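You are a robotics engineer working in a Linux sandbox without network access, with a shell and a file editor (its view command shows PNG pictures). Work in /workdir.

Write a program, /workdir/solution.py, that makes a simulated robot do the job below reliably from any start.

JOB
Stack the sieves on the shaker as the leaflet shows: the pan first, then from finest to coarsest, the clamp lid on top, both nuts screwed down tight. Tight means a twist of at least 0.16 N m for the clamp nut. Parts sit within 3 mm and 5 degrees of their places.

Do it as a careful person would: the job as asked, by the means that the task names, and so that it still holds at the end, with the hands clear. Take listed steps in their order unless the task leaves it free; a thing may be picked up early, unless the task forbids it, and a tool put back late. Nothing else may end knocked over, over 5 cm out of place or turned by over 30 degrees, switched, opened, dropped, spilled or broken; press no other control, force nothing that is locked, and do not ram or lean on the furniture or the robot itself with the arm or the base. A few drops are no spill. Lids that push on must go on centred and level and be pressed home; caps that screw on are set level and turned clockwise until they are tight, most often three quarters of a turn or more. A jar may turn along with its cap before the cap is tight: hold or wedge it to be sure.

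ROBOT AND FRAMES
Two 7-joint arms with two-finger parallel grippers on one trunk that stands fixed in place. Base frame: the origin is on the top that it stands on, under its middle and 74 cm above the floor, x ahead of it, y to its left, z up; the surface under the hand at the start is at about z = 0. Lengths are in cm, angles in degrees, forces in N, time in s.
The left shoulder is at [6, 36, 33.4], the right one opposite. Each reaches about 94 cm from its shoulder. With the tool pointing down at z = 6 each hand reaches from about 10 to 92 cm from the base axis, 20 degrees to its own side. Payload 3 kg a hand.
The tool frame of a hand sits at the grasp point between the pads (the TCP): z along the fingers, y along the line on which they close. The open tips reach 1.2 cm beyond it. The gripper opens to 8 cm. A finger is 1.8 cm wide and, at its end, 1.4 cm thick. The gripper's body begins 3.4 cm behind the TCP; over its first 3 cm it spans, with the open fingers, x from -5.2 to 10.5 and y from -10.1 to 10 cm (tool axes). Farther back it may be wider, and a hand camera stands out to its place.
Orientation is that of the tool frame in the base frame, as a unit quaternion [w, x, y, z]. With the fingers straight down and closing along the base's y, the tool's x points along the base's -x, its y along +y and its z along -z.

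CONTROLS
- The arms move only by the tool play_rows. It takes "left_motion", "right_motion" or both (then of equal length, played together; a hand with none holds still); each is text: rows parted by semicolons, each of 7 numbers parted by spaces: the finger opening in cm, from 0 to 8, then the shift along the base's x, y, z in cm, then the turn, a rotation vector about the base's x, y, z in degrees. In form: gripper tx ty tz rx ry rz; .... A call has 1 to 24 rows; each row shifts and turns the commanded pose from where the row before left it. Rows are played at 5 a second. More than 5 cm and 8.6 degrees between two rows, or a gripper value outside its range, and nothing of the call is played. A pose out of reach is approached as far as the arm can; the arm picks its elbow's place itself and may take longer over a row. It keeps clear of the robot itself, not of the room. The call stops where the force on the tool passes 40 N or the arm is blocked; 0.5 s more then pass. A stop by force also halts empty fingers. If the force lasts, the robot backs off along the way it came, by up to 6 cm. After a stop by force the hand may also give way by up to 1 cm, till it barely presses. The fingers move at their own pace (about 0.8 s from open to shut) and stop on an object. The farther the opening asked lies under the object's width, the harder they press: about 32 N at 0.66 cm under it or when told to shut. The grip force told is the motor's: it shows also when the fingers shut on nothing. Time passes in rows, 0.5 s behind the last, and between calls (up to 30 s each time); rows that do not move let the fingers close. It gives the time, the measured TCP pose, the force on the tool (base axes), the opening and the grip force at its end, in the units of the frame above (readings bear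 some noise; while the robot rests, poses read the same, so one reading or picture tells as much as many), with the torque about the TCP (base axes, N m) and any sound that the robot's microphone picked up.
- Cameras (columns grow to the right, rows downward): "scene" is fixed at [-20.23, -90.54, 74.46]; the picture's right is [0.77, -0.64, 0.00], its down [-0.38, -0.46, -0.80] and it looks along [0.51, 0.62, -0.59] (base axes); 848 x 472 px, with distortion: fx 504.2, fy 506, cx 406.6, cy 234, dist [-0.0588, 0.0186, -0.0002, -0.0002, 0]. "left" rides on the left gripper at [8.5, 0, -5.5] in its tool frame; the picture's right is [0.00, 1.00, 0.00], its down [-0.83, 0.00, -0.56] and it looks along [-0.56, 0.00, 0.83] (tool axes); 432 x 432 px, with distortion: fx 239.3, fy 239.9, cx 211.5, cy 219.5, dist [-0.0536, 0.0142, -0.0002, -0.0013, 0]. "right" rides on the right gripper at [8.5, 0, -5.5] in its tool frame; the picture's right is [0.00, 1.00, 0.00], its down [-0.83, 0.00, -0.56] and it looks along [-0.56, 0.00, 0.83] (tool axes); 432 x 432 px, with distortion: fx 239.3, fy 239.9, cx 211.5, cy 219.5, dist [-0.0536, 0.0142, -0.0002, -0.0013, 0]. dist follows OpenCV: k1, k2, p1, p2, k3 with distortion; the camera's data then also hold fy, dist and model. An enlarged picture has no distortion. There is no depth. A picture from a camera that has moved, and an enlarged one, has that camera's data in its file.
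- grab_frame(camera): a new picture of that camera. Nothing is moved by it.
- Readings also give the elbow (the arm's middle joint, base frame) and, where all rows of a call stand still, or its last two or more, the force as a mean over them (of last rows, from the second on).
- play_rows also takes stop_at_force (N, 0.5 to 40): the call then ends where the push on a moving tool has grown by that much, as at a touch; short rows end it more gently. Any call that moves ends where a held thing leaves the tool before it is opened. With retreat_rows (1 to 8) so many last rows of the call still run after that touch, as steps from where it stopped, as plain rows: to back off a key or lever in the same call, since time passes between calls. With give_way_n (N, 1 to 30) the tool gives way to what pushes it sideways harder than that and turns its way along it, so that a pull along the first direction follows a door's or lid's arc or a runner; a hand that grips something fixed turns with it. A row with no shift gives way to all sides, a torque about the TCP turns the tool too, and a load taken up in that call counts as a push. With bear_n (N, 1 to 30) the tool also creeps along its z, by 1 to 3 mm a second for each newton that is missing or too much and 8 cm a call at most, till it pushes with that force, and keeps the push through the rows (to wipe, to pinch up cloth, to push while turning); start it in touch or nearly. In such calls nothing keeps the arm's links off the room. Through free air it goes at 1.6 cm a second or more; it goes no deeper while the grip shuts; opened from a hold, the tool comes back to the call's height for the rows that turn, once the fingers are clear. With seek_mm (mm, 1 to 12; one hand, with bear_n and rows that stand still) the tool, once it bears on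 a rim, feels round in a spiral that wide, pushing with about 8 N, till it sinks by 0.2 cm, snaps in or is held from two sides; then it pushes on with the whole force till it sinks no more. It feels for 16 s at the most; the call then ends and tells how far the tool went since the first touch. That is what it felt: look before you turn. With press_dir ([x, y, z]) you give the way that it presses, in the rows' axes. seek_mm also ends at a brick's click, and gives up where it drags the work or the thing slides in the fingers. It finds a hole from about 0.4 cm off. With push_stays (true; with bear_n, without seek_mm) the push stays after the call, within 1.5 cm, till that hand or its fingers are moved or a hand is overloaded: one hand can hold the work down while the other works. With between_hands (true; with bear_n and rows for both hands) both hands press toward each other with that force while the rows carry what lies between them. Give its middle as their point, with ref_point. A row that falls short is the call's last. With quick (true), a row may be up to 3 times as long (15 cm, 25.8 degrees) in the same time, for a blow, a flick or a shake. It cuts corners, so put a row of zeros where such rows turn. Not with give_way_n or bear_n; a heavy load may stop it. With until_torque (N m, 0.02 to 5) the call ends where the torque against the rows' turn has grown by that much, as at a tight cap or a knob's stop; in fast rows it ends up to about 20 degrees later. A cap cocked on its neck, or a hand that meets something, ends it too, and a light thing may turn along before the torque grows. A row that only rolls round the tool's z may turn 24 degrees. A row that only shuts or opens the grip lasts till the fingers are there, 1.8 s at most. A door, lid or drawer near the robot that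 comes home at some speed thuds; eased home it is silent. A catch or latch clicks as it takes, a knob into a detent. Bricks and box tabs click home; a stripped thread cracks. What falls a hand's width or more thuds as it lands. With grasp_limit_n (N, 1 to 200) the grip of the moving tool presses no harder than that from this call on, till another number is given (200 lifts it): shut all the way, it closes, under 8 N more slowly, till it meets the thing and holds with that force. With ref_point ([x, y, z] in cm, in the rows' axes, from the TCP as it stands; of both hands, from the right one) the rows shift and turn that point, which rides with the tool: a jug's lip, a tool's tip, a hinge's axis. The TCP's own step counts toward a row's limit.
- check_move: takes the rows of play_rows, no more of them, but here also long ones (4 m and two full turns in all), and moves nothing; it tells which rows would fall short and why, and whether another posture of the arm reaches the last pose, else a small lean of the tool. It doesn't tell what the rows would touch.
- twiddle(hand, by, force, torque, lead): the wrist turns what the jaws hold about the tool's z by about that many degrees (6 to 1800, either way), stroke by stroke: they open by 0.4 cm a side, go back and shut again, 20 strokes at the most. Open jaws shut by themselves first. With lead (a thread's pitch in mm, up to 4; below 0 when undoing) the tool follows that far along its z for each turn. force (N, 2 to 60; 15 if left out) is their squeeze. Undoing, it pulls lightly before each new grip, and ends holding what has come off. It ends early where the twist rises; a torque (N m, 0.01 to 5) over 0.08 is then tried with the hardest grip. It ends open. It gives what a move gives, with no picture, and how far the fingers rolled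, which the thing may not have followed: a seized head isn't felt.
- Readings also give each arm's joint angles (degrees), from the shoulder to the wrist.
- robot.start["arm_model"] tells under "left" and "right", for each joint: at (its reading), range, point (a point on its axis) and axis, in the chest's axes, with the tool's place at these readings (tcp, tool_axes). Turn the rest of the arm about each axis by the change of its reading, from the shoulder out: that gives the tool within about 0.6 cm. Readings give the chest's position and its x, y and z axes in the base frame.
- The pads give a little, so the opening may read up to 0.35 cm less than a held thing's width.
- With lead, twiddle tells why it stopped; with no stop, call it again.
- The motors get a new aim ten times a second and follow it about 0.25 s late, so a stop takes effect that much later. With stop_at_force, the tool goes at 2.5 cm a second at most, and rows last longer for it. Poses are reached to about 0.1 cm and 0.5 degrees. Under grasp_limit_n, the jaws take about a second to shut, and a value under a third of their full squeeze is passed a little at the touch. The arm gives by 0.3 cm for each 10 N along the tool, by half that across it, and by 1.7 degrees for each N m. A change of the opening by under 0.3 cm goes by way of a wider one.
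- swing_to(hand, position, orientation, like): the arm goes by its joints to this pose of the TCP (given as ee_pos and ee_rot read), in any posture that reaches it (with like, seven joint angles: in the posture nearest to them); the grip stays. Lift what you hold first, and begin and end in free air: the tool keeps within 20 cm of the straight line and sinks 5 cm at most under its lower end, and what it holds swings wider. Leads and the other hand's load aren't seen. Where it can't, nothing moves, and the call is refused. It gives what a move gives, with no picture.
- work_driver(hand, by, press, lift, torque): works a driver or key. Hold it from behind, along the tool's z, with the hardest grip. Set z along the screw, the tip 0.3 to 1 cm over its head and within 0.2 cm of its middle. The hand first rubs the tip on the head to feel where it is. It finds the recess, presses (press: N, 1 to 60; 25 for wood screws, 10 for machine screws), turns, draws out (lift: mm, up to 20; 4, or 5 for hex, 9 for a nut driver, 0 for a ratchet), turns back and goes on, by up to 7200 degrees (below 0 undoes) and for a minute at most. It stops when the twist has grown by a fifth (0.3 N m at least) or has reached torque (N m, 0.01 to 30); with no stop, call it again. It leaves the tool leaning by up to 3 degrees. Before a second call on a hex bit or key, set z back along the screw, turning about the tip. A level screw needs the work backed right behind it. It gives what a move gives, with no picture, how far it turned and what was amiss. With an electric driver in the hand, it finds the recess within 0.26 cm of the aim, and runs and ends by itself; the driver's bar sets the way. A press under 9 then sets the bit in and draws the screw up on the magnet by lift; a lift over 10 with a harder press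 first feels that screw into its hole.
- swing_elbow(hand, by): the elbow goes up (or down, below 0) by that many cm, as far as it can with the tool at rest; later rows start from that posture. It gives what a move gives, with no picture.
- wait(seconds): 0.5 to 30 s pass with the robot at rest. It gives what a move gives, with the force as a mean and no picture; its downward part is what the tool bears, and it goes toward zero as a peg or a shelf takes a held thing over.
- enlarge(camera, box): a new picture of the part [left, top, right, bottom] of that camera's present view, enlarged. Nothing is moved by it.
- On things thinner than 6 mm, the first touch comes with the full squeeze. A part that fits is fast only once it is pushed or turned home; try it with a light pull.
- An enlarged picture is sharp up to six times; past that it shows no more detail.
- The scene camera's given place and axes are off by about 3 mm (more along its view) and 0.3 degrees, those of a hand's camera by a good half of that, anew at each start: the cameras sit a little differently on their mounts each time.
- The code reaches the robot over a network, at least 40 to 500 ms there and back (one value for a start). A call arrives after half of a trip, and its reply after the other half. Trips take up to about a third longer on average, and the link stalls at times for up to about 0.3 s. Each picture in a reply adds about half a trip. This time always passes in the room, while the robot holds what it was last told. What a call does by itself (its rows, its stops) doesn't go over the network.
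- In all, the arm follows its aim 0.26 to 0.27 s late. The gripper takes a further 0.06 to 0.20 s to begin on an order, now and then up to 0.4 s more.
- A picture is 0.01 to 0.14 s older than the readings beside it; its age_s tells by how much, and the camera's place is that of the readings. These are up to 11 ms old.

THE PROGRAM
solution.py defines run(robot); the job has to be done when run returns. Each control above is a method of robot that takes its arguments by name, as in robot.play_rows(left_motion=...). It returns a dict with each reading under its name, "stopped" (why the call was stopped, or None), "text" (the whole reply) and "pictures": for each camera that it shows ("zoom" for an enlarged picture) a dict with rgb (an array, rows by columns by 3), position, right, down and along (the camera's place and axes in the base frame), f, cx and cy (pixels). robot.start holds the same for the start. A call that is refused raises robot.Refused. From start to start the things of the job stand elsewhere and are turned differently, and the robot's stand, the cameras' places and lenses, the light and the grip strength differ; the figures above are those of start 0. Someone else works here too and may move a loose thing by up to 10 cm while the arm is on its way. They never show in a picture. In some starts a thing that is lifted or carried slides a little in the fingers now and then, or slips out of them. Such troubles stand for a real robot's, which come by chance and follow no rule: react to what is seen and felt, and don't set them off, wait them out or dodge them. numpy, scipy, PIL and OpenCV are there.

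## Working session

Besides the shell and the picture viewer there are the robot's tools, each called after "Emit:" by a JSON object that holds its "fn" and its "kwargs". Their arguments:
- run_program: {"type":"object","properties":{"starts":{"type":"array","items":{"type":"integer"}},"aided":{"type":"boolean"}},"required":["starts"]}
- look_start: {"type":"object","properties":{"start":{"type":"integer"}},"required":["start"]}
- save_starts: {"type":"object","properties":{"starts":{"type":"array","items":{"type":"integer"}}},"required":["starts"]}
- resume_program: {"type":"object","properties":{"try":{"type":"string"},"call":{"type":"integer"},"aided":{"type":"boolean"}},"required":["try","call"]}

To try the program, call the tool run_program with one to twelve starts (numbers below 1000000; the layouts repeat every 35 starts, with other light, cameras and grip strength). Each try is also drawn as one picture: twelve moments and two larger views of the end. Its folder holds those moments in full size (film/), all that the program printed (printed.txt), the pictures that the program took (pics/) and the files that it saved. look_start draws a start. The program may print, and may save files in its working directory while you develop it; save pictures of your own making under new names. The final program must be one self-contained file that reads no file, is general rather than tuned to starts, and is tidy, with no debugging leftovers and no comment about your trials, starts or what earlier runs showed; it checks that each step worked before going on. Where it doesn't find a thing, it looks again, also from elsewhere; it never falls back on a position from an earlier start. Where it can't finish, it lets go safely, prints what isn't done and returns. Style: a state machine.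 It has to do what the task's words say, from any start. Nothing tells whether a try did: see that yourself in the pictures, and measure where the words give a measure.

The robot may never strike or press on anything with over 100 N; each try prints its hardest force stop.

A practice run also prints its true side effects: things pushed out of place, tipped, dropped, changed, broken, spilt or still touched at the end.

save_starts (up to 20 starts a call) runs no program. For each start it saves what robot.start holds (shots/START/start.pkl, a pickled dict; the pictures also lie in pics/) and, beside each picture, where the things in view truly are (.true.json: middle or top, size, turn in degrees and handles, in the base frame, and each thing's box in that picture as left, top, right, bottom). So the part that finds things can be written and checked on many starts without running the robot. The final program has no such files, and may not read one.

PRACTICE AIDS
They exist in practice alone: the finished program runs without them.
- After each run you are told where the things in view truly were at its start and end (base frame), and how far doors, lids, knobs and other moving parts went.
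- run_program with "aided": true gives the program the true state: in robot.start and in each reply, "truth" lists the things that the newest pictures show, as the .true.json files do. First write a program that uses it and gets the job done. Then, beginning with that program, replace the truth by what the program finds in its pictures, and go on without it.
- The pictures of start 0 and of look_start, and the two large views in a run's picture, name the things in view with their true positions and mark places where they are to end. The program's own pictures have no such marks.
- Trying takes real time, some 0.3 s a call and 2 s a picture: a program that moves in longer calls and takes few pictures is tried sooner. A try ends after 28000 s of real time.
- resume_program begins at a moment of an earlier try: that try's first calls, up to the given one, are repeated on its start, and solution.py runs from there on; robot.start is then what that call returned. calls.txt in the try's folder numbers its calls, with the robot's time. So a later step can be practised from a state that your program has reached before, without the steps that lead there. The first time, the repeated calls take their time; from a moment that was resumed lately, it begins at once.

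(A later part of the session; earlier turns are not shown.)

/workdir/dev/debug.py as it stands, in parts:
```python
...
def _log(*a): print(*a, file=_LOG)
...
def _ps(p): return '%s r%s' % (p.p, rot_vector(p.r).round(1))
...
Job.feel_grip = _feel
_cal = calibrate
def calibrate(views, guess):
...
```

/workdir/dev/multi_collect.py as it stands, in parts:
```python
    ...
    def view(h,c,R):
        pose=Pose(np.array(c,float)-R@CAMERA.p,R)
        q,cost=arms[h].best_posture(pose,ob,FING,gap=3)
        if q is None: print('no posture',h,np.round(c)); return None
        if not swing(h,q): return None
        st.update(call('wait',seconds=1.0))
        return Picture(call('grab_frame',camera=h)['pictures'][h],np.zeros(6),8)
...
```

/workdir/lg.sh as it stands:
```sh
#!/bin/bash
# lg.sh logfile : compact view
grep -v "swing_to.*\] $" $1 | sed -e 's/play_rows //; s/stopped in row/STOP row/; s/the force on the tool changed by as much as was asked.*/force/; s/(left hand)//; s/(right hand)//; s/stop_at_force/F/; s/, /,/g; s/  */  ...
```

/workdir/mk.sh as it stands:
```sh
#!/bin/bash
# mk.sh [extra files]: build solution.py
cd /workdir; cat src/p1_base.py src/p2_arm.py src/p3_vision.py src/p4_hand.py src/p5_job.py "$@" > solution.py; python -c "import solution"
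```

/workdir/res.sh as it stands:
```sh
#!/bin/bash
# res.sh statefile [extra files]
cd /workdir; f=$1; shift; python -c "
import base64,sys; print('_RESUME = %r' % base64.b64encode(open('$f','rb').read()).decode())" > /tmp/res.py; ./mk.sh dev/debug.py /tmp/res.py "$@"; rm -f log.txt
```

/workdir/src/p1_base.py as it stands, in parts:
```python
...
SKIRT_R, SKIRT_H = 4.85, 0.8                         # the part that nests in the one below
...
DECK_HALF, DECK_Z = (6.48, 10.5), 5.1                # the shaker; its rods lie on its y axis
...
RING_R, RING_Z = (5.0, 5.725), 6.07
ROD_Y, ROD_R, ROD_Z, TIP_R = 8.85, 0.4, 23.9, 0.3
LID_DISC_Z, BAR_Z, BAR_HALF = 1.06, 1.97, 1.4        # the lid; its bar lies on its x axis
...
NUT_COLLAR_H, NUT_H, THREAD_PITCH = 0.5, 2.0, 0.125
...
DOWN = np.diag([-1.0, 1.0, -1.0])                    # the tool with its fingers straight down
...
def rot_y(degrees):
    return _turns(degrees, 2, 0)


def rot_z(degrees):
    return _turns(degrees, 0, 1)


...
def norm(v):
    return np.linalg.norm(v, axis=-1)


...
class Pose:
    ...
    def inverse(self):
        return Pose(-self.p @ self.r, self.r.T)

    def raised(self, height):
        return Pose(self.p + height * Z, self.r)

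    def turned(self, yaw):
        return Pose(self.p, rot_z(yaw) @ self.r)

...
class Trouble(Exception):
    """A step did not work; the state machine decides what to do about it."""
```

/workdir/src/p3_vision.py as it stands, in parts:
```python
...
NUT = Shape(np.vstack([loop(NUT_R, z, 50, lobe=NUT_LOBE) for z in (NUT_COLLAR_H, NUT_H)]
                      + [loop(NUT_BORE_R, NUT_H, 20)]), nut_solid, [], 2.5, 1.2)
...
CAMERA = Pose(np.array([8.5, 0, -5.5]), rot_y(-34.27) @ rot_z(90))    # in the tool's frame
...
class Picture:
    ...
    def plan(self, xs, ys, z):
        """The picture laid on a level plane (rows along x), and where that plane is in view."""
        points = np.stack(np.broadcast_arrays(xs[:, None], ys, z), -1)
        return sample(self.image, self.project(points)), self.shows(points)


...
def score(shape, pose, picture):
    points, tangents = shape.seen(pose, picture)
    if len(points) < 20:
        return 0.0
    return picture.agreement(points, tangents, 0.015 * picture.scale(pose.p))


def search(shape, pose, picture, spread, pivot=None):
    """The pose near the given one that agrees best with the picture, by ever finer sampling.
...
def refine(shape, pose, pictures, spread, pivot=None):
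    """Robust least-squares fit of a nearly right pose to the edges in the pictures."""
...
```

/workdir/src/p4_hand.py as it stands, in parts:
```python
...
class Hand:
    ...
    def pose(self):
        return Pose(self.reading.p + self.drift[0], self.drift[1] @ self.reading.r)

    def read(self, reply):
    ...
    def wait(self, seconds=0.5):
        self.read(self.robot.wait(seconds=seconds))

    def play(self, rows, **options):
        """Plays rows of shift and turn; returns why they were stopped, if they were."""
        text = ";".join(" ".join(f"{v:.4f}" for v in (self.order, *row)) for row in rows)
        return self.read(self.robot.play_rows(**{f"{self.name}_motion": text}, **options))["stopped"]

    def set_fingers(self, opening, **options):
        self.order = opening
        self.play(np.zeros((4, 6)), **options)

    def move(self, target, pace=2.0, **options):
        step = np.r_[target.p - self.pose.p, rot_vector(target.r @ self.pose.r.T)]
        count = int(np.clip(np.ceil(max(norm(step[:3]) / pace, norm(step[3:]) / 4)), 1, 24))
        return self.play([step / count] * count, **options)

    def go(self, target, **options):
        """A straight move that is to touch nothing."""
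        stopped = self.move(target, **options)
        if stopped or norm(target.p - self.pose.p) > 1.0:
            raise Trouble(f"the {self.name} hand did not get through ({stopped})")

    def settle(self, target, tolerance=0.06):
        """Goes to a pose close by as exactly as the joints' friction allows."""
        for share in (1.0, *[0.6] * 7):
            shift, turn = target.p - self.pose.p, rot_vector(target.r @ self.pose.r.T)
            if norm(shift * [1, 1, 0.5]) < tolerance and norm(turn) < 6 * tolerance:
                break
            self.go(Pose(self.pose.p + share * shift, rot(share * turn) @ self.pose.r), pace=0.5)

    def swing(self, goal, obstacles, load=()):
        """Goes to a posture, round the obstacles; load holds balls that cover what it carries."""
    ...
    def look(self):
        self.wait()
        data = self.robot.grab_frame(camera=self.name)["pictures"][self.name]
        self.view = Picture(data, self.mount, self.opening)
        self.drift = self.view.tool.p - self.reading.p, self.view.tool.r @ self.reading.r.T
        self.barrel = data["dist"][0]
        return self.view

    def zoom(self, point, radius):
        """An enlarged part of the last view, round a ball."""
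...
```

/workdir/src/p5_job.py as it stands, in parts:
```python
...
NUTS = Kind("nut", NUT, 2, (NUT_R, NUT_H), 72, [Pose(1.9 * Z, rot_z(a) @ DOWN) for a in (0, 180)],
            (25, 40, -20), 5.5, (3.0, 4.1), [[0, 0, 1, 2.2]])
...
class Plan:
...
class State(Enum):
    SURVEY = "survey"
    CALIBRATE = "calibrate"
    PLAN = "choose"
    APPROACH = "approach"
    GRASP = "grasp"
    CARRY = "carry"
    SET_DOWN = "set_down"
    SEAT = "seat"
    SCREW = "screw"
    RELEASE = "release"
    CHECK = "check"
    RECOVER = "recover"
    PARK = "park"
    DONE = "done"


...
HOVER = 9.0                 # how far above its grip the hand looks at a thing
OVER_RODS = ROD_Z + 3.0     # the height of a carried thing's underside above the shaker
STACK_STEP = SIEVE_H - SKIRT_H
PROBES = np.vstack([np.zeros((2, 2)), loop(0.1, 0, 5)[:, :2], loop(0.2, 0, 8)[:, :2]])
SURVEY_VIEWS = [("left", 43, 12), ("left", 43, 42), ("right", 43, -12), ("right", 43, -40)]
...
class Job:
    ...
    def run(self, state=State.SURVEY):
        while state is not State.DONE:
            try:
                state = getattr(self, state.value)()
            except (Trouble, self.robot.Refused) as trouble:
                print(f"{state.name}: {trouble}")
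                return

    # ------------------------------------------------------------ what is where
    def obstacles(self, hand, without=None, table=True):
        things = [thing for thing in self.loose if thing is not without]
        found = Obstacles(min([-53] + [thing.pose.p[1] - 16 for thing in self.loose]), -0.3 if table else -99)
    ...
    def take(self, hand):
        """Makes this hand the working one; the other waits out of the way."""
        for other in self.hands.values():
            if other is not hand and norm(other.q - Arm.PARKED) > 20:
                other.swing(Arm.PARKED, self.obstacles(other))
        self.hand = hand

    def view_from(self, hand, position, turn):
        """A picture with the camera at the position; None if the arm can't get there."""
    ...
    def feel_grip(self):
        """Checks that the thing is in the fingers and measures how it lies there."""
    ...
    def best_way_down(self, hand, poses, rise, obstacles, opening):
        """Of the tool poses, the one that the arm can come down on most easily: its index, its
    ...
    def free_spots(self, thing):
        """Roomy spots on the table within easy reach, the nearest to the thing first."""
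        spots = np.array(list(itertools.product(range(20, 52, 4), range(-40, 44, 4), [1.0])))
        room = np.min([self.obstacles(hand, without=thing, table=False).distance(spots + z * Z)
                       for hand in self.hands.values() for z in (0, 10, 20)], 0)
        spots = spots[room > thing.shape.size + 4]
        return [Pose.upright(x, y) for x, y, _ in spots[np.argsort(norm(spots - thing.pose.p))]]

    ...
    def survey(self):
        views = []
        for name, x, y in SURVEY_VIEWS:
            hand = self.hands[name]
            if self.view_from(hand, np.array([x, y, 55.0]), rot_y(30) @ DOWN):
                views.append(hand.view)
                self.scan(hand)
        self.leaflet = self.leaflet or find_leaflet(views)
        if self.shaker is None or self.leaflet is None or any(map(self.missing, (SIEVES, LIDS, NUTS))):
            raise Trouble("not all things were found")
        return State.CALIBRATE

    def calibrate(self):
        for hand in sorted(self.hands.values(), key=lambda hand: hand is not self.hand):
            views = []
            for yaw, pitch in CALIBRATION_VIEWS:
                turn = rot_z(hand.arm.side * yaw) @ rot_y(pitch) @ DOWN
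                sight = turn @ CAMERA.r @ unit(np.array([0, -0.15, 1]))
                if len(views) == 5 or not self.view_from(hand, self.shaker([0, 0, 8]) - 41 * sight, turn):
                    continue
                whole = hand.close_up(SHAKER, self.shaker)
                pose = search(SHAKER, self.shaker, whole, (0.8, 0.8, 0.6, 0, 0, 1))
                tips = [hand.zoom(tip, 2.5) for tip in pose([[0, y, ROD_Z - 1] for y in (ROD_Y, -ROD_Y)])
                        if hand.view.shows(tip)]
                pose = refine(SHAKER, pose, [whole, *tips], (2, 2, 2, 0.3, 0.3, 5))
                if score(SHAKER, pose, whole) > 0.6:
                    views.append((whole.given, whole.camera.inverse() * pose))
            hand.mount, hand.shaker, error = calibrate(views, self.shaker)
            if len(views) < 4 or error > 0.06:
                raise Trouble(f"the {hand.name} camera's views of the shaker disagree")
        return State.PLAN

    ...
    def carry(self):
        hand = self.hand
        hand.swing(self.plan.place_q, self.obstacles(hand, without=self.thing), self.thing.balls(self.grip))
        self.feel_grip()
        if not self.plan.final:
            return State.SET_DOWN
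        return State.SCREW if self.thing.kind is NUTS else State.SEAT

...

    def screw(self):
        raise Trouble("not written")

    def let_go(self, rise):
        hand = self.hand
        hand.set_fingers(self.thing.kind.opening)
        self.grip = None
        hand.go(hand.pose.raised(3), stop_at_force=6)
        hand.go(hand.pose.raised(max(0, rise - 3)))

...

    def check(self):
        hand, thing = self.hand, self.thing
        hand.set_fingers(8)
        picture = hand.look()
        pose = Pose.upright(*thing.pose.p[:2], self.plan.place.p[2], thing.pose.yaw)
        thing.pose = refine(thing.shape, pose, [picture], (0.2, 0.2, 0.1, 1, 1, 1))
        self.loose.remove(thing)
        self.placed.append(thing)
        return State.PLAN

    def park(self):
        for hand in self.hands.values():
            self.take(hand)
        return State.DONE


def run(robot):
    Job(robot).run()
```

View /workdir/v.png

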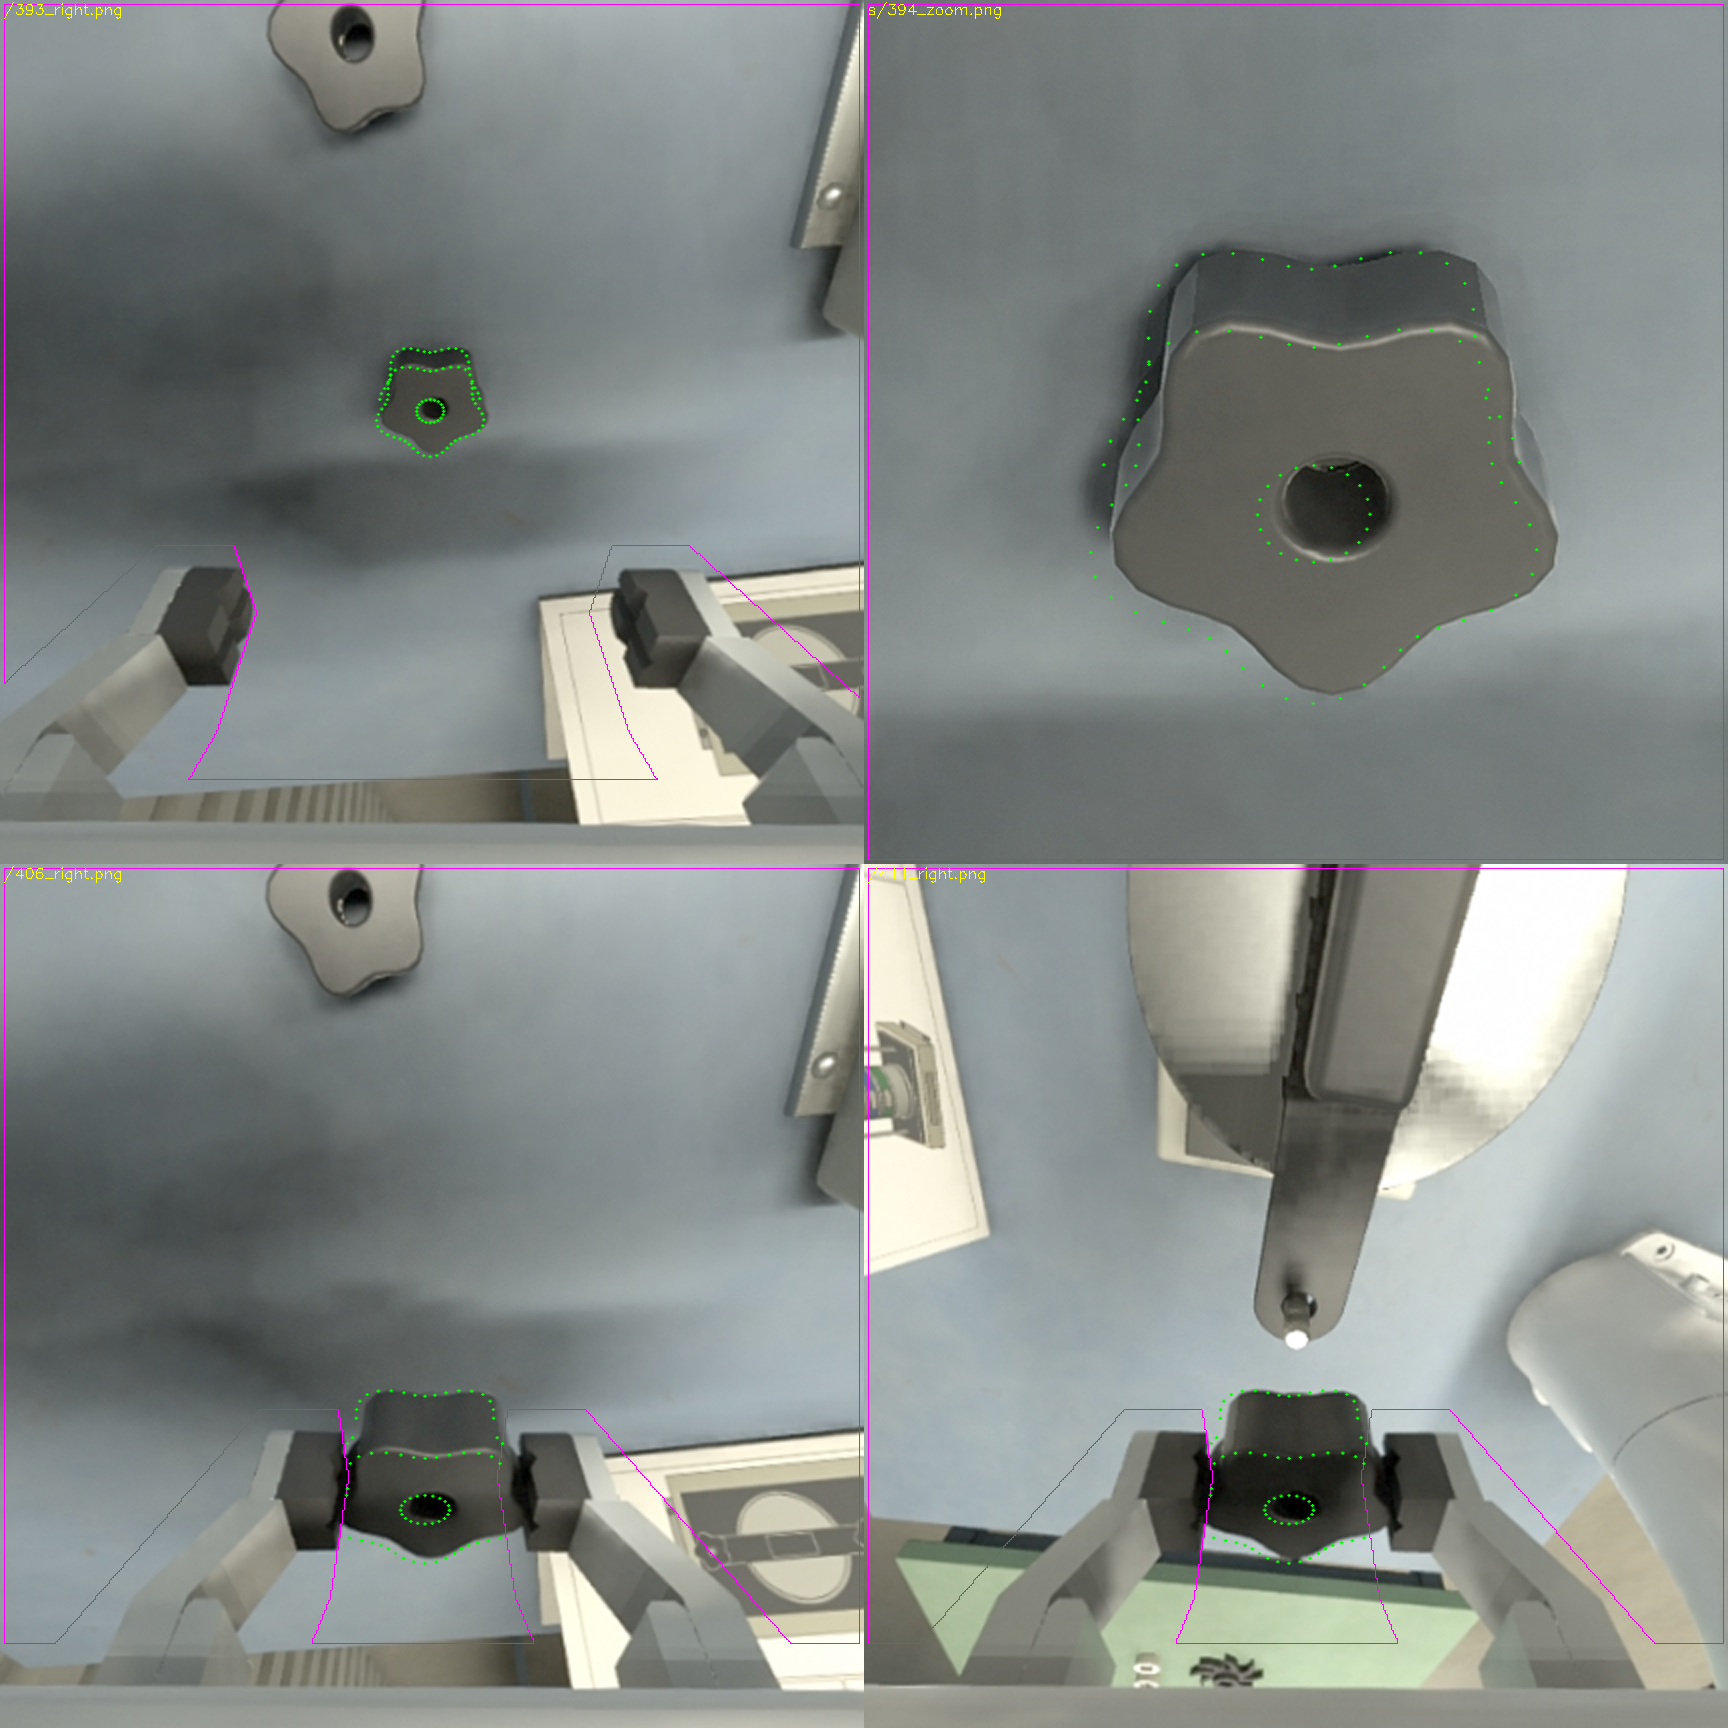

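```bash
cd /workdir && cat > /tmp/x.py <<'EOF'

def _resumed(job, state):
    hand, place = job.hand, job.plan.place
    hand.read(job.robot.start)
    gi = job.grip.inverse()
    def tell(label, r=None):
        n = place.inverse() * hand.pose * job.grip
        print(label, 'nut', n.p, 'F', hand.force, 'T', hand.torque, 'w', hand.opening, [l for l in r['text'].split('\n') if not l.startswith(('clock', 'left_', 'right_', 'chest'))] if r else '')
    hand.go(place.raised(1.0) * gi, stop_at_force=6); hand.look()
    hand.settle(place.raised(0.3) * gi); tell('over')
    hand.play(np.zeros((6, 6)), bear_n=4); tell('bear')
    for i in range(5):
        r = hand.read(job.robot.twiddle(hand=hand.name, by=1800, lead=1.25, torque=0.3)); tell('twiddle %.0fs' % r['clock'], r)
        if i == 0: print(r.keys())
        if r['stopped']: break
    hand.look()
EOF
./res.sh runs/023_start3/st_0366_screw.pkl /tmp/x.py
```

```text
(no output)
```

Emit:
{"fn": "resume_program", "kwargs": {"try": "023_start3", "call": 366}}

```text
start 3: the program ran to its end; ended at 641 s after 10 calls; force stops 0; side effects: none; picture: runs/024_start3/film.png
truly, at the start (base frame, cm): sieve pan middle [18.8, -3.1, 1.9], turned -27.0 degrees; finest sieve middle [17.3, 52.0, 1.9], turned -67.0 degrees; fine sieve middle [38.1, -24.6, 1.9], turned -44.0 degrees; coarse sieve middle [22.3, 29.8, 1.9], turned -177.0 degrees; coarsest sieve middle [48.8, 6.9, 1.9], turned 166.0 degrees; clamp lid middle [42.6, 41.8, 2.1], turned -73.0 degrees; clamp nut middle [44.0, -9.7, 1.0], turned -82.0 degrees; clamp nut middle [33.9, -10.0, 1.0], turned -27.0 degrees; leaflet middle [66.7, 15.0, 13.3], turned -90.0 degrees
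truly, at the end (base frame, cm): sieve pan middle [35.0, 14.9, 7.2], turned -39.0 degrees; finest sieve middle [35.0, 15.0, 10.2], turned -78.0 degrees; fine sieve middle [35.0, 15.0, 13.2], turned -79.0 degrees; coarse sieve middle [34.9, 15.0, 16.2], turned -28.0 degrees; coarsest sieve middle [35.0, 15.0, 19.2], turned 39.0 degrees; clamp lid middle [35.0, 15.1, 22.4], turned -89.0 degrees; clamp nut middle [34.9, 23.6, 23.4], turned -112.0 degrees; clamp nut middle [33.9, -10.0, 1.0], turned -27.0 degrees; leaflet middle [66.7, 15.0, 13.3], turned -90.0 degrees
over nut [-0.03  0.01  0.3 ] F [ 0.6 -0.3  0.1] T [-0.02  0.01  0.01] w 3.71 
bear nut [-0.06  0.01 -0.67] F [-0.3 -0.2  0.1] T [-0.01  0.01 -0.02] w 3.71 
twiddle 518s nut [-0.03  0.03 -1.17] F [ 0.1 -0.2 -0.2] T [ 0.    0.04 -0.02] w 5.77 ['fingers rolled: 1040.0', 'strokes: 7']
dict_keys(['stopped', 'text', 'clock', 'left_ee_pos', 'left_ee_rot', 'left_force', 'left_mean force', 'left_torque', 'left_grip_width', 'left_grip_force', 'left_joint angles', 'left_elbow', 'right_ee_pos', 'right_ee_rot', 'right_force', 'right_mean force', 'right_torque', 'right_grip_width', 'right_grip_force', 'right_joint angles', 'right_elbow', 'chest position', 'chest axes', 'fingers rolled', 'strokes', 'pictures'])
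twiddle 589s nut [ 0.02  0.03 -1.39] F [0.3 0.1 0. ] T [ 0.03 -0.03  0.02] w 5.77 ['fingers rolled: 900.0', 'strokes: 6']
twiddle 639s nut [-0.06 -0.1  -1.51] F [ 0.2 -1.   0. ] T [-0.01  0.01 -0.03] w 5.74 ['fingers rolled: 353.0', 'strokes: 5', 'stopped: the twist at the wrist rose to the torque asked for']
```

```bash
cd /workdir && ls runs/024_start3 runs/024_start3/film; python - <<'EOF'
import cv2,numpy as np,glob
f=sorted(glob.glob('/workdir/runs/024_start3/pics/*.png'))[-1]
a=cv2.imread(f); a=(255*(a/255)**0.7).astype(np.uint8)
b=cv2.imread('/workdir/runs/024_start3/film.png')[600:1000]
cv2.imwrite('/workdir/v.png',np.hstack([cv2.resize(a,(400,400)),b[:,:640]]))
EOF
```

```text
runs/024_start3:
calls.txt
film
film.png
log.txt
pics
printed.txt
solution.py

runs/024_start3/film:
00_375s.png
01_395s.png
02_395s.png
03_418s.png
04_441s.png
05_441s.png
06_518s.png
07_518s.png
08_589s.png
09_639s.png
10_639s.png
11_641s.png
```

View /workdir/v.png

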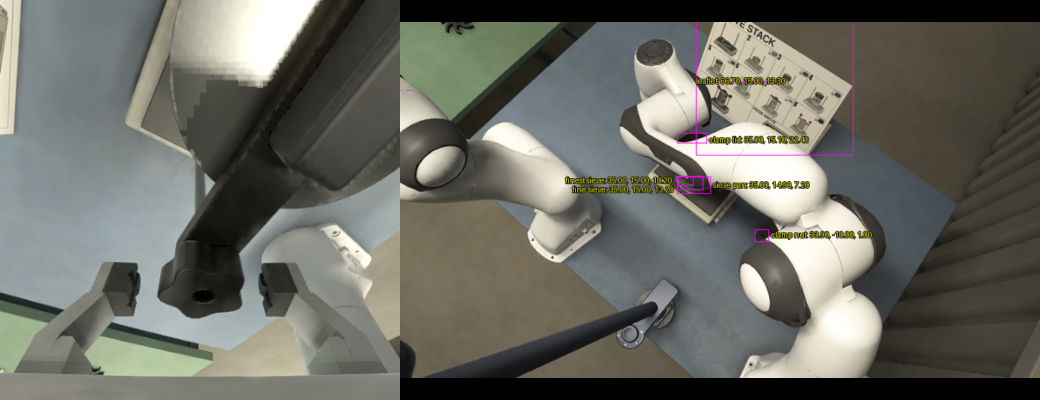

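```bash
cd /workdir && tail -2 runs/024_start3/calls.txt; cat > /tmp/x.py <<'EOF'

def _resumed(job, state):
    hand, place = job.hand, job.plan.place
    hand.read(job.robot.start)
    def tell(label, r=None):
        n = place.inverse() * hand.pose * job.grip
        print(label, 'nut', n.p, 'yaw %.0f' % n.yaw, 'F', hand.force, 'T', hand.torque, 'w', hand.opening, [l for l in r['text'].split('\n') if not l.startswith(('clock', 'left_', 'right_', 'chest'))] if r else '')
    at = hand.pose
    def side():
        hand.order = 8; hand.go(hand.pose.raised(8))
        q = hand.q
        turn = rot_z(0) @ rot_y(-135 + 34) @ DOWN
        for yaw in (0, 20, -20, 40, -40, 60):
            turn = rot_z(yaw) @ rot_y(50) @ DOWN
            for y2 in (0, 180):
                t = rot_z(y2) @ turn
                sight = t @ CAMERA.r @ Z
                if job.view_from(hand, place([0, 0, -1.5]) - 22 * sight, t):
                    hand.zoom(place([0, 0, -1.0]), 3); print('seen', sight, hand.view.camera.p); hand.swing(q, job.obstacles(hand)); hand.settle(at.raised(3)); hand.settle(at); return
    job.loose.remove(job.thing); job.placed.append(job.thing)
    tell('start')
    r = hand.read(job.robot.twiddle(hand=hand.name, by=360, lead=1.25, torque=0.3)); tell('again %.0fs' % r['clock'], r)
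    side()
    for t in (0.45, 0.7, 1.0):
        r = hand.read(job.robot.twiddle(hand=hand.name, by=180, lead=1.25, torque=t)); tell('torque %.2f %.0fs' % (t, r['clock']), r)
EOF
./res.sh runs/023_start3/st_0366_screw.pkl /tmp/x.py
```

```text
375 640.4 s wait
376 640.4 s grab_frame
```

Emit:
{"fn": "resume_program", "kwargs": {"try": "024_start3", "call": 376}}

```text
start 3: the program ran to its end; ended at 757 s after 21 calls; force stops 1, the hardest at 43 N; side effects: sieve knob is still touched; picture: runs/025_start3/film.png
truly, at the start (base frame, cm): sieve pan middle [18.8, -3.1, 1.9], turned -27.0 degrees; finest sieve middle [17.3, 52.0, 1.9], turned -67.0 degrees; fine sieve middle [38.1, -24.6, 1.9], turned -44.0 degrees; coarse sieve middle [22.3, 29.8, 1.9], turned -177.0 degrees; coarsest sieve middle [48.8, 6.9, 1.9], turned 166.0 degrees; clamp lid middle [42.6, 41.8, 2.1], turned -73.0 degrees; clamp nut middle [44.0, -9.7, 1.0], turned -82.0 degrees; clamp nut middle [33.9, -10.0, 1.0], turned -27.0 degrees; leaflet middle [66.7, 15.0, 13.3], turned -90.0 degrees
truly, at the end (base frame, cm): sieve pan middle [35.0, 14.9, 7.2], turned -39.0 degrees; finest sieve middle [35.0, 15.0, 10.2], turned -78.0 degrees; fine sieve middle [35.0, 15.0, 13.2], turned -79.0 degrees; coarse sieve middle [34.9, 15.0, 16.2], turned -28.0 degrees; coarsest sieve middle [35.0, 15.0, 19.2], turned 39.0 degrees; clamp lid middle [35.0, 15.1, 22.4], turned -89.0 degrees; clamp nut middle [34.9, 23.6, 23.4], turned -112.0 degrees; clamp nut middle [33.9, -10.0, 1.0], turned -27.0 degrees; leaflet middle [66.7, 15.0, 13.3], turned -90.0 degrees
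start nut [-0.16 -0.13 -1.64] yaw 17 F [-0.7  0.2  0.2] T [0.   0.01 0.01] w 5.73 
again 655s nut [-0.22 -0.1  -1.7 ] yaw 14 F [ 0.2  0.3 -0.4] T [0. 0. 0.] w 5.6 ['fingers rolled: 2.0', 'strokes: 2', 'stopped: the twist at the wrist rose to the torque asked for']
seen [-0.25  0.09 -0.96] [40.69 21.76 43.78]
torque 0.45 696s nut [-0.15 -0.09 -1.66] yaw 14 F [ 0.  -0.3  0. ] T [-0.01 -0.03 -0.01] w 5.59 ['fingers rolled: 58.0', 'strokes: 2', 'stopped: the twist at the wrist rose to the torque asked for']
torque 0.70 732s nut [-0.19  1.62 -1.32] yaw -87 F [ 0.3 -0.5  0.3] T [ 0.02 -0.02  0.  ] w 7.99 ['fingers rolled: 126.0', 'strokes: 4', 'stopped: the twist at the wrist rose to the torque asked for']
torque 1.00 757s nut [ 1.42  0.53 -1.32] yaw 14 F [ 1.2  3.2 -0.4] T [0.02 0.04 0.25] w 3.29 ['stops so far: 1, the hardest at 43 N', 'stopped: the force on the tool passed its limit at 43 N (the readings are from after the stop); the commanded pose is now the measured one', 'fingers rolled: 53.0', 'strokes: 2']
```

```bash
cd /workdir && python - <<'EOF'
s=open('src/p5_job.py').read()
a=s.index("    def screw(self):"); b=s.index("    def let_go(self, rise):")
s=s[:a]+'''    def start_nut(self):
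        hand, place = self.hand, self.plan.place
        hand.go(place.raised(1.2) * self.grip.inverse(), stop_at_force=6)
        self.feel_grip()
        for search_width in (0, 3, 6):
            hand.settle(place.raised(0.3) * self.grip.inverse())
            feel = {"seek_mm": search_width} if search_width else {}
            hand.play(np.zeros((6, 6)), bear_n=4, **feel)
            if (hand.pose * self.grip).p[2] < ROD_Z - 0.35:
                self.thing.pose = hand.pose * self.grip
                self.grip = None
                return State.SCREW
        raise Trouble("the nut does not go onto its rod")

    def see_nut(self):
        """Measures how high the nut is on its rod."""
        hand, thing = self.hand, self.thing
        guess = Pose.upright(*self.plan.place.p[:2], min(thing.pose.p[2], hand.pose.p[2] - 1.6))
        picture = hand.look()
        pose = search(NUT, guess, picture, (0.08, 0.08, 0.7, 0, 0, 36))
        pose = refine(NUT, pose, [picture], (0.05, 0.05, 0.5, 0.5, 0.5, 10))
        if score(NUT, pose, picture) < 0.35:
            raise Trouble("the nut is not on its rod")
        thing.pose = pose
        return pose.p[2]

    def screw(self):
        hand, rod = self.hand, self.plan.place
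        upright = Pose.upright(0, 0, 0, hand.pose.yaw).r @ np.diag([1, -1, -1])
        for _ in range(7):
            stopped = hand.twiddle(1800, TIGHT)
            height = self.see_nut()
            if stopped and "twist" in stopped and height < NUT_HOME_Z + 0.3:
                return State.RELEASE
            if stopped:
                hand.twiddle(-200, TIGHT)
            hand.go(Pose(np.r_[rod.p[:2], height + 1.9], hand.pose.r), stop_at_force=8)
        raise Trouble("the nut does not come tight")

'''.replace("        upright = Pose.upright(0, 0, 0, hand.pose.yaw).r @ np.diag([1, -1, -1])\n","")+s[b:]
s=s.replace("return State.SCREW if self.thing.kind is NUTS","return State.START_NUT if self.thing.kind is NUTS")
s=s.replace('''    SCREW = "screw"''','''    START_NUT = "start_nut"
    SCREW = "screw"''')
s=s.replace("PROBES =","NUT_HOME_Z = RING_Z - SKIRT_H + 5 * STACK_STEP + BAR_Z\nTIGHT = 0.3                 # N m; well over the 0.16 that counts as tight\nPROBES =")
a=s.index("    def check(self):"); b=s.index("def run(robot):")
s=s[:a]+'''    def check(self):
        hand, thing = self.hand, self.thing
        hand.set_fingers(8)
        if thing.kind is NUTS:
            seated = self.see_nut() < NUT_HOME_Z + 0.3
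        else:
            picture = hand.look()
            pose = Pose.upright(*thing.pose.p[:2], self.plan.place.p[2], thing.pose.yaw)
            thing.pose = refine(thing.shape, pose, [picture], (0.2, 0.2, 0.1, 1, 1, 1))
            seated = score(thing.shape, thing.pose, picture) > 0.4
        if not seated:
            raise Trouble(f"the {thing.name} does not sit in its place")
        self.loose.remove(thing)
        self.placed.append(thing)
        return State.PLAN

    def recover(self):
        """Gets the hand clear; then it puts down what it holds, or all is looked for anew."""
        hand, thing = self.hand, self.thing
        if hand is None:
            return State.SURVEY
        hand.wait()
        if self.grip and not thing.kind.width[0] < hand.opening < thing.kind.width[1]:
            self.grip = None
        if not self.grip and hand.order == 0:
            hand.set_fingers(thing.kind.opening)
        near = self.shaker and norm((hand.pose.p - self.shaker.p)[:2]) < 12 and hand.pose.p[2] > DECK_Z
        rise = (OVER_RODS + 4 if near else HOVER + 4) - hand.pose.p[2]
        if rise > 0:
            hand.move(hand.pose.raised(rise), pace=1.0, stop_at_force=15)
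        if not self.grip:
            return State.SURVEY
        for spot in self.free_spots(thing):
            places = [spot.turned(yaw) for yaw in range(0, 360, 20)]
            i, _, q = self.best_way_down(hand, [pose * self.grip.inverse() for pose in places], HOVER,
                                         self.obstacles(hand, without=thing), thing.kind.opening)
            if i is not None:
                self.plan = Plan(hand, self.grip, thing.pose, places[i], hand.q, q, False)
                return State.CARRY
        raise Trouble(f"there is no room to put the {thing.name} down")

    def park(self):
        for hand in self.hands.values():
            self.take(hand)
        return State.DONE


'''+s[b:]
s=s.replace('''                print(f"{state.name}: {trouble}")
                return
''','''                print(f"{state.name}: {trouble}")
                self.troubles += 1
                if self.troubles > 5:
                    return
                state = State.RECOVER
''')
s=s.replace('''        views = []
        for name, x, y in SURVEY_VIEWS:''','''        views, self.loose = [], []
        for name, x, y in SURVEY_VIEWS:''')
s=s.replace('''            raise Trouble("not all things were found")
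        return State.CALIBRATE''','''            raise Trouble("not all things were found")
        return State.CALIBRATE''')
s=s.replace('''        for hand in sorted(self.hands.values(), key=lambda hand: hand is not self.hand):
            views = []''','''        for hand in sorted(self.hands.values(), key=lambda hand: hand is not self.hand):
            if hand.shaker:
                continue
            views = []''')
s=s.replace('''            hand.mount, hand.shaker, error = calibrate(views, self.shaker)
            if len(views) < 4 or error > 0.06:
                raise Trouble(f"the {hand.name} camera's views of the shaker disagree")
''','''            mount, shaker, error = calibrate(views, self.shaker)
            if len(views) < 4 or error > 0.06:
                raise Trouble(f"the {hand.name} camera's views of the shaker disagree")
            hand.mount, hand.shaker = mount, shaker
''')
open('src/p5_job.py','w').write(s)
s=open('src/p4_hand.py').read()
s=s.replace('''    def move(self, target''','''    def twiddle(self, degrees, torque):
        """Turns a nut along its thread, stroke by stroke; returns why that stopped, if it did."""
        reply = self.robot.twiddle(hand=self.name, by=degrees, torque=torque,
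                                   lead=np.sign(degrees) * 10 * THREAD_PITCH)
        self.order = min(8.0, self.read(reply)[f"{self.name}_grip_width"])
        return reply["stopped"]

    def move(self, target''')
open('src/p4_hand.py','w').write(s)
s=open('dev/debug.py').read()
s=s.replace("_cal = calibrate","""_sn = Job.see_nut
def _see(self):
    r = _sn(self); _log('  nut', _ps(self.plan.place.inverse() * self.thing.pose), 'score %.2f' % score(NUT, self.thing.pose, self.hand.view)); return r
Job.see_nut = _see
_cal = calibrate""")
open('dev/debug.py','w').write(s)
EOF
cat > /tmp/x.py <<'EOF'

def _resumed(job, state):
    job.run(State.START_NUT)
EOF
./res.sh runs/023_start3/st_0366_screw.pkl /tmp/x.py
```

```text
(no output)
```

Emit:
{"fn": "resume_program", "kwargs": {"try": "023_start3", "call": 366}}

```text
start 3: the program ran to its end; ended at 890 s after 74 calls; force stops 0; side effects: none; picture: runs/026_start3/film.png
truly, at the start (base frame, cm): sieve pan middle [18.8, -3.1, 1.9], turned -27.0 degrees; finest sieve middle [17.3, 52.0, 1.9], turned -67.0 degrees; fine sieve middle [38.1, -24.6, 1.9], turned -44.0 degrees; coarse sieve middle [22.3, 29.8, 1.9], turned -177.0 degrees; coarsest sieve middle [48.8, 6.9, 1.9], turned 166.0 degrees; clamp lid middle [42.6, 41.8, 2.1], turned -73.0 degrees; clamp nut middle [44.0, -9.7, 1.0], turned -82.0 degrees; clamp nut middle [33.9, -10.0, 1.0], turned -27.0 degrees; leaflet middle [66.7, 15.0, 13.3], turned -90.0 degrees
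truly, at the end (base frame, cm): sieve pan middle [35.0, 14.9, 7.2], turned -39.0 degrees; finest sieve middle [35.0, 15.0, 10.2], turned -78.0 degrees; fine sieve middle [35.0, 15.0, 13.2], turned -79.0 degrees; coarse sieve middle [34.9, 15.0, 16.2], turned -28.0 degrees; coarsest sieve middle [35.0, 15.0, 19.2], turned 39.0 degrees; clamp lid middle [35.0, 15.1, 22.4], turned -89.0 degrees; clamp nut middle [35.2, 23.9, 23.4], turned 28.0 degrees; clamp nut middle [35.0, 6.0, 23.4], turned -77.0 degrees
```

```bash
cd /workdir; ./lg.sh runs/026_start3/log.txt 250 | grep -vE "^ #[0-9]+ [0-9]+s [lr] p.*err" | cut -c1-250
```

```text
START_NUT begins after call 366
 #367 443s r {'F': 6} p[34.92,23.89,27.07] F[-0.7,0.3,-0.2] T[-0.01,0.0,-0.03] w3.7 q[62,23,3,96,-1,60,-36]   err [-0.11 -0.02 0.1 ] [0.32 0.15 0.25]
 grip [0.05 0.02 1.87] [-0.29 0.23 0.36] w 3.7 score 0.42
 #372 449s r {'bear_n': 4} p[35.01,23.8,24.95] F[-1.4,-1.7,-1.3] T[-0.02,-0.01,0.0] w3.7 q[62,24,2,97,-2,58,-35] 
SCREW begins after call 372
 #373 507s twiddle r {'by': 1800,'torque': 0.3,'lead': np.float64(1.25)} p[35.04,23.8,24.67] F[-0.2,1.1,-0.4] T[-0.01,0.03,0.0] w5.77 q[62,25,2,97,-1,59,105] ['fingers rolled: 860.0','strokes: 6']
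 nut [-0.03 0.02 -1.12] r[ -0.1 0.2 -68.2] score 0.78
 #376 510s r {'F': 8} p[35.04,23.8,24.68] F[1.1,0.2,-1.0] T[0.0,0.01,0.0] w5.77 q[62,25,2,97,-1,59,105]   err [ 0.01 -0.02 -0.03] [0. 0. 0.]
 #377 580s twiddle r {'by': 1800,'torque': 0.3,'lead': np.float64(1.25)} p[35.0,23.78,24.35] F[-1.0,0.7,0.2] T[-0.03,-0.01,-0.02] w5.77 q[58,25,7,98,-4,57,107] ['fingers rolled: 900.0','strokes: 6']
 nut [-0.05 0.04 -1.42] r[ 0.2 0. -102.9] score 0.67
 #380 582s r {'F': 8} p[35.07,23.83,24.34] F[0.3,0.4,0.1] T[0.06,-0.03,0.0] w5.77 q[58,25,7,98,-4,57,106]   err [ 0.02 -0.01 -0.04] [-0.07 0.15 0.11]
 #381 636s twiddle r {'by': 1800,'torque': 0.3,'lead': np.float64(1.25)} p[35.09,24.04,24.2] F[-0.5,0.2,0.1] T[0.04,-0.01,0.01] w5.77 q[38,29,31,96,-17,59,-40] ['fingers rolled: 418.0','strokes: 5','stopped: the twist at the wrist rose to the torque 
 nut [-0.04 0.04 -1.54] r[ -0.2 0.2 -71.5] score 0.69
RELEASE begins after call 383
 #384 639s r p[35.09,24.04,24.2] F[-0.6,-0.5,-0.7] T[0.02,-0.02,-0.01] w5.52 q[38,29,31,96,-17,59,-40] 
 #385 641s r {'F': 6} p[35.09,24.05,27.28] F[0.1,0.0,-0.3] T[-0.01,0.02,0.01] w5.52 q[37,27,32,94,-16,63,-41]   err [0. 0.01 0.08] [ 0.1 -0.06 0. ]
CHECK begins after call 386
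 #387 643s r p[35.19,24.12,31.07] F[-0.1,0.3,0.2] T[-0.04,-0.03,0.0] w8.0 q[37,25,33,91,-15,68,-42] 
 nut [ 0.01 0.01 -1.64] r[ 0.1 -0.1 -71.5] score 0.78
 placed nut [ 0.01 0.01 -1.64] r[ 0.1 -0.1 -71.5] score 0.78
CHOOSE begins after call 389
 plan nut right grip [0. 0. 1.9] pick [ 33.66 -10.13 -0.11] r[ -0. -0. -171.9] [ 89. 1. -45. 160. 1. 19. 34.] place [35.03 6.2 23.91] r[ -0. -0. -80.1] [ 63. -3. -8. 129. -1. 54. -44.] 0.4s
APPROACH begins after call 389
 pick [33.82 -9.85 -0.1 ] r[ -0. -0. -171.3]
GRASP begins after call 395
 #397 657s r {'F': 6} p[33.67,-9.88,1.76] F[-0.1,0.2,-0.2] T[0.02,-0.03,-0.01] w5.49 q[49,20,-2,156,15,4,23]   err [-0.14 0.03 -0.04] [0.19 0.29 0.33]
 #404 664s r p[33.79,-9.94,1.83] F[0.5,-0.1,0.6] T[0.02,-0.01,0.01] w3.71 q[49,20,-2,156,15,4,23] 
 grip [-0.03 0.02 1.93] [ 0.23 -0.26 -0.13] w 3.71 score 0.56
 grip [-0.03 0.02 1.93] [ 0.23 -0.26 -0.13] w 3.71 score 0.48
CARRY begins after call 409
 grip [-0.03 0.02 1.93] [ 0.23 -0.26 -0.13] w 3.71 score 0.47
START_NUT begins after call 414
 #415 676s r {'F': 6} p[34.98,6.25,27.0] F[-0.2,-0.2,0.2] T[-0.02,0.0,-0.02] w3.71 q[60,-2,-4,130,0,52,-45]   err [-0.02 0.12 -0.02] [-0.17 0.13 0.5 ]
 grip [-0.03 0.02 1.93] [ 0.23 -0.26 -0.13] w 3.71 score 0.35
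 #421 682s r {'bear_n': 4} p[34.98,6.14,25.1] F[-0.6,0.4,-0.4] T[0.02,-0.03,0.01] w3.71 q[60,0,-4,131,0,49,-44] 
SCREW begins after call 421
 #422 753s twiddle r {'by': 1800,'torque': 0.3,'lead': np.float64(1.25)} p[34.99,6.21,24.66] F[0.2,1.3,-0.7] T[0.0,-0.02,-0.03] w5.77 q[35,0,21,132,0,48,96] ['fingers rolled: 1040.0','strokes: 7']
 nut [-0.02 0.05 -1.14] r[ -0.1 -0.2 111.7] score 0.71
 #425 756s r {'F': 8} p[35.05,6.13,24.75] F[0.3,-0.7,-0.4] T[0.03,0.0,0.02] w5.77 q[34,0,21,132,1,48,96]   err [ 0.05 -0.01 0.09] [0. 0. 0.]
 #426 824s twiddle r {'by': 1800,'torque': 0.3,'lead': np.float64(1.25)} p[35.0,6.19,24.4] F[0.3,0.6,0.4] T[-0.03,-0.01,0.01] w5.77 q[29,0,26,133,0,46,96] ['fingers rolled: 900.0','strokes: 6']
 nut [-0.04 0.05 -1.44] r[ 0.1 -0. 75.2] score 0.68
 #429 827s r {'F': 8} p[35.0,6.19,24.4] F[-0.4,0.2,-0.7] T[-0.03,-0.03,0.01] w5.77 q[29,0,26,133,0,46,96]   err [0. 0.07 0.05] [0. 0. 0.]
 #430 878s twiddle r {'by': 1800,'torque': 0.3,'lead': np.float64(1.25)} p[34.95,6.13,24.16] F[-0.1,0.9,-0.8] T[-0.02,0.0,-0.01] w5.77 q[28,0,27,132,0,47,-54] ['fingers rolled: 364.0','strokes: 5','stopped: the twist at the wrist rose to the torque a
 nut [-0.03 0.03 -1.55] r[-0.1 -0.2 75.7] score 0.70
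RELEASE begins after call 432
 #433 880s r p[34.95,6.13,24.16] F[0.5,-0.5,-0.1] T[0.03,0.0,0.03] w5.54 q[28,0,27,132,0,47,-54] 
 #434 882s r {'F': 6} p[34.9,6.12,27.15] F[0.2,1.0,0.7] T[-0.01,0.01,0.01] w5.54 q[28,-2,27,131,2,51,-56]   err [-0.05 -0.01 -0.01] [ 0.09 -0.07 -0. ]
CHECK begins after call 435
 #436 885s r p[34.97,6.21,31.0] F[-0.2,0.1,-0.2] T[0.01,0.02,0.02] w7.94 q[28,-6,27,128,3,57,-57] 
 nut [-0.09 0.03 -1.58] r[-0. -0.1 76. ] score 0.71
 placed nut [-0.09 0.03 -1.58] r[-0. -0.1 76. ] score 0.71
CHOOSE begins after call 438
 plan nut right grip [0. 0. 1.9] pick [33.82 -9.85 -0.1 ] r[ -0. -0. -171.3] [ 89. 1. -45. 160. 1. 19. 34.] place [35.03 6.2 23.91] r[ -0. -0. -80.1] [ 63. -3. -8. 129. -1. 54. -44.] 0.0s
PARK begins after call 438
```

```bash
cd /workdir && ./mk.sh dev/debug.py && rm -f log.txt
```

```text
(no output)
```

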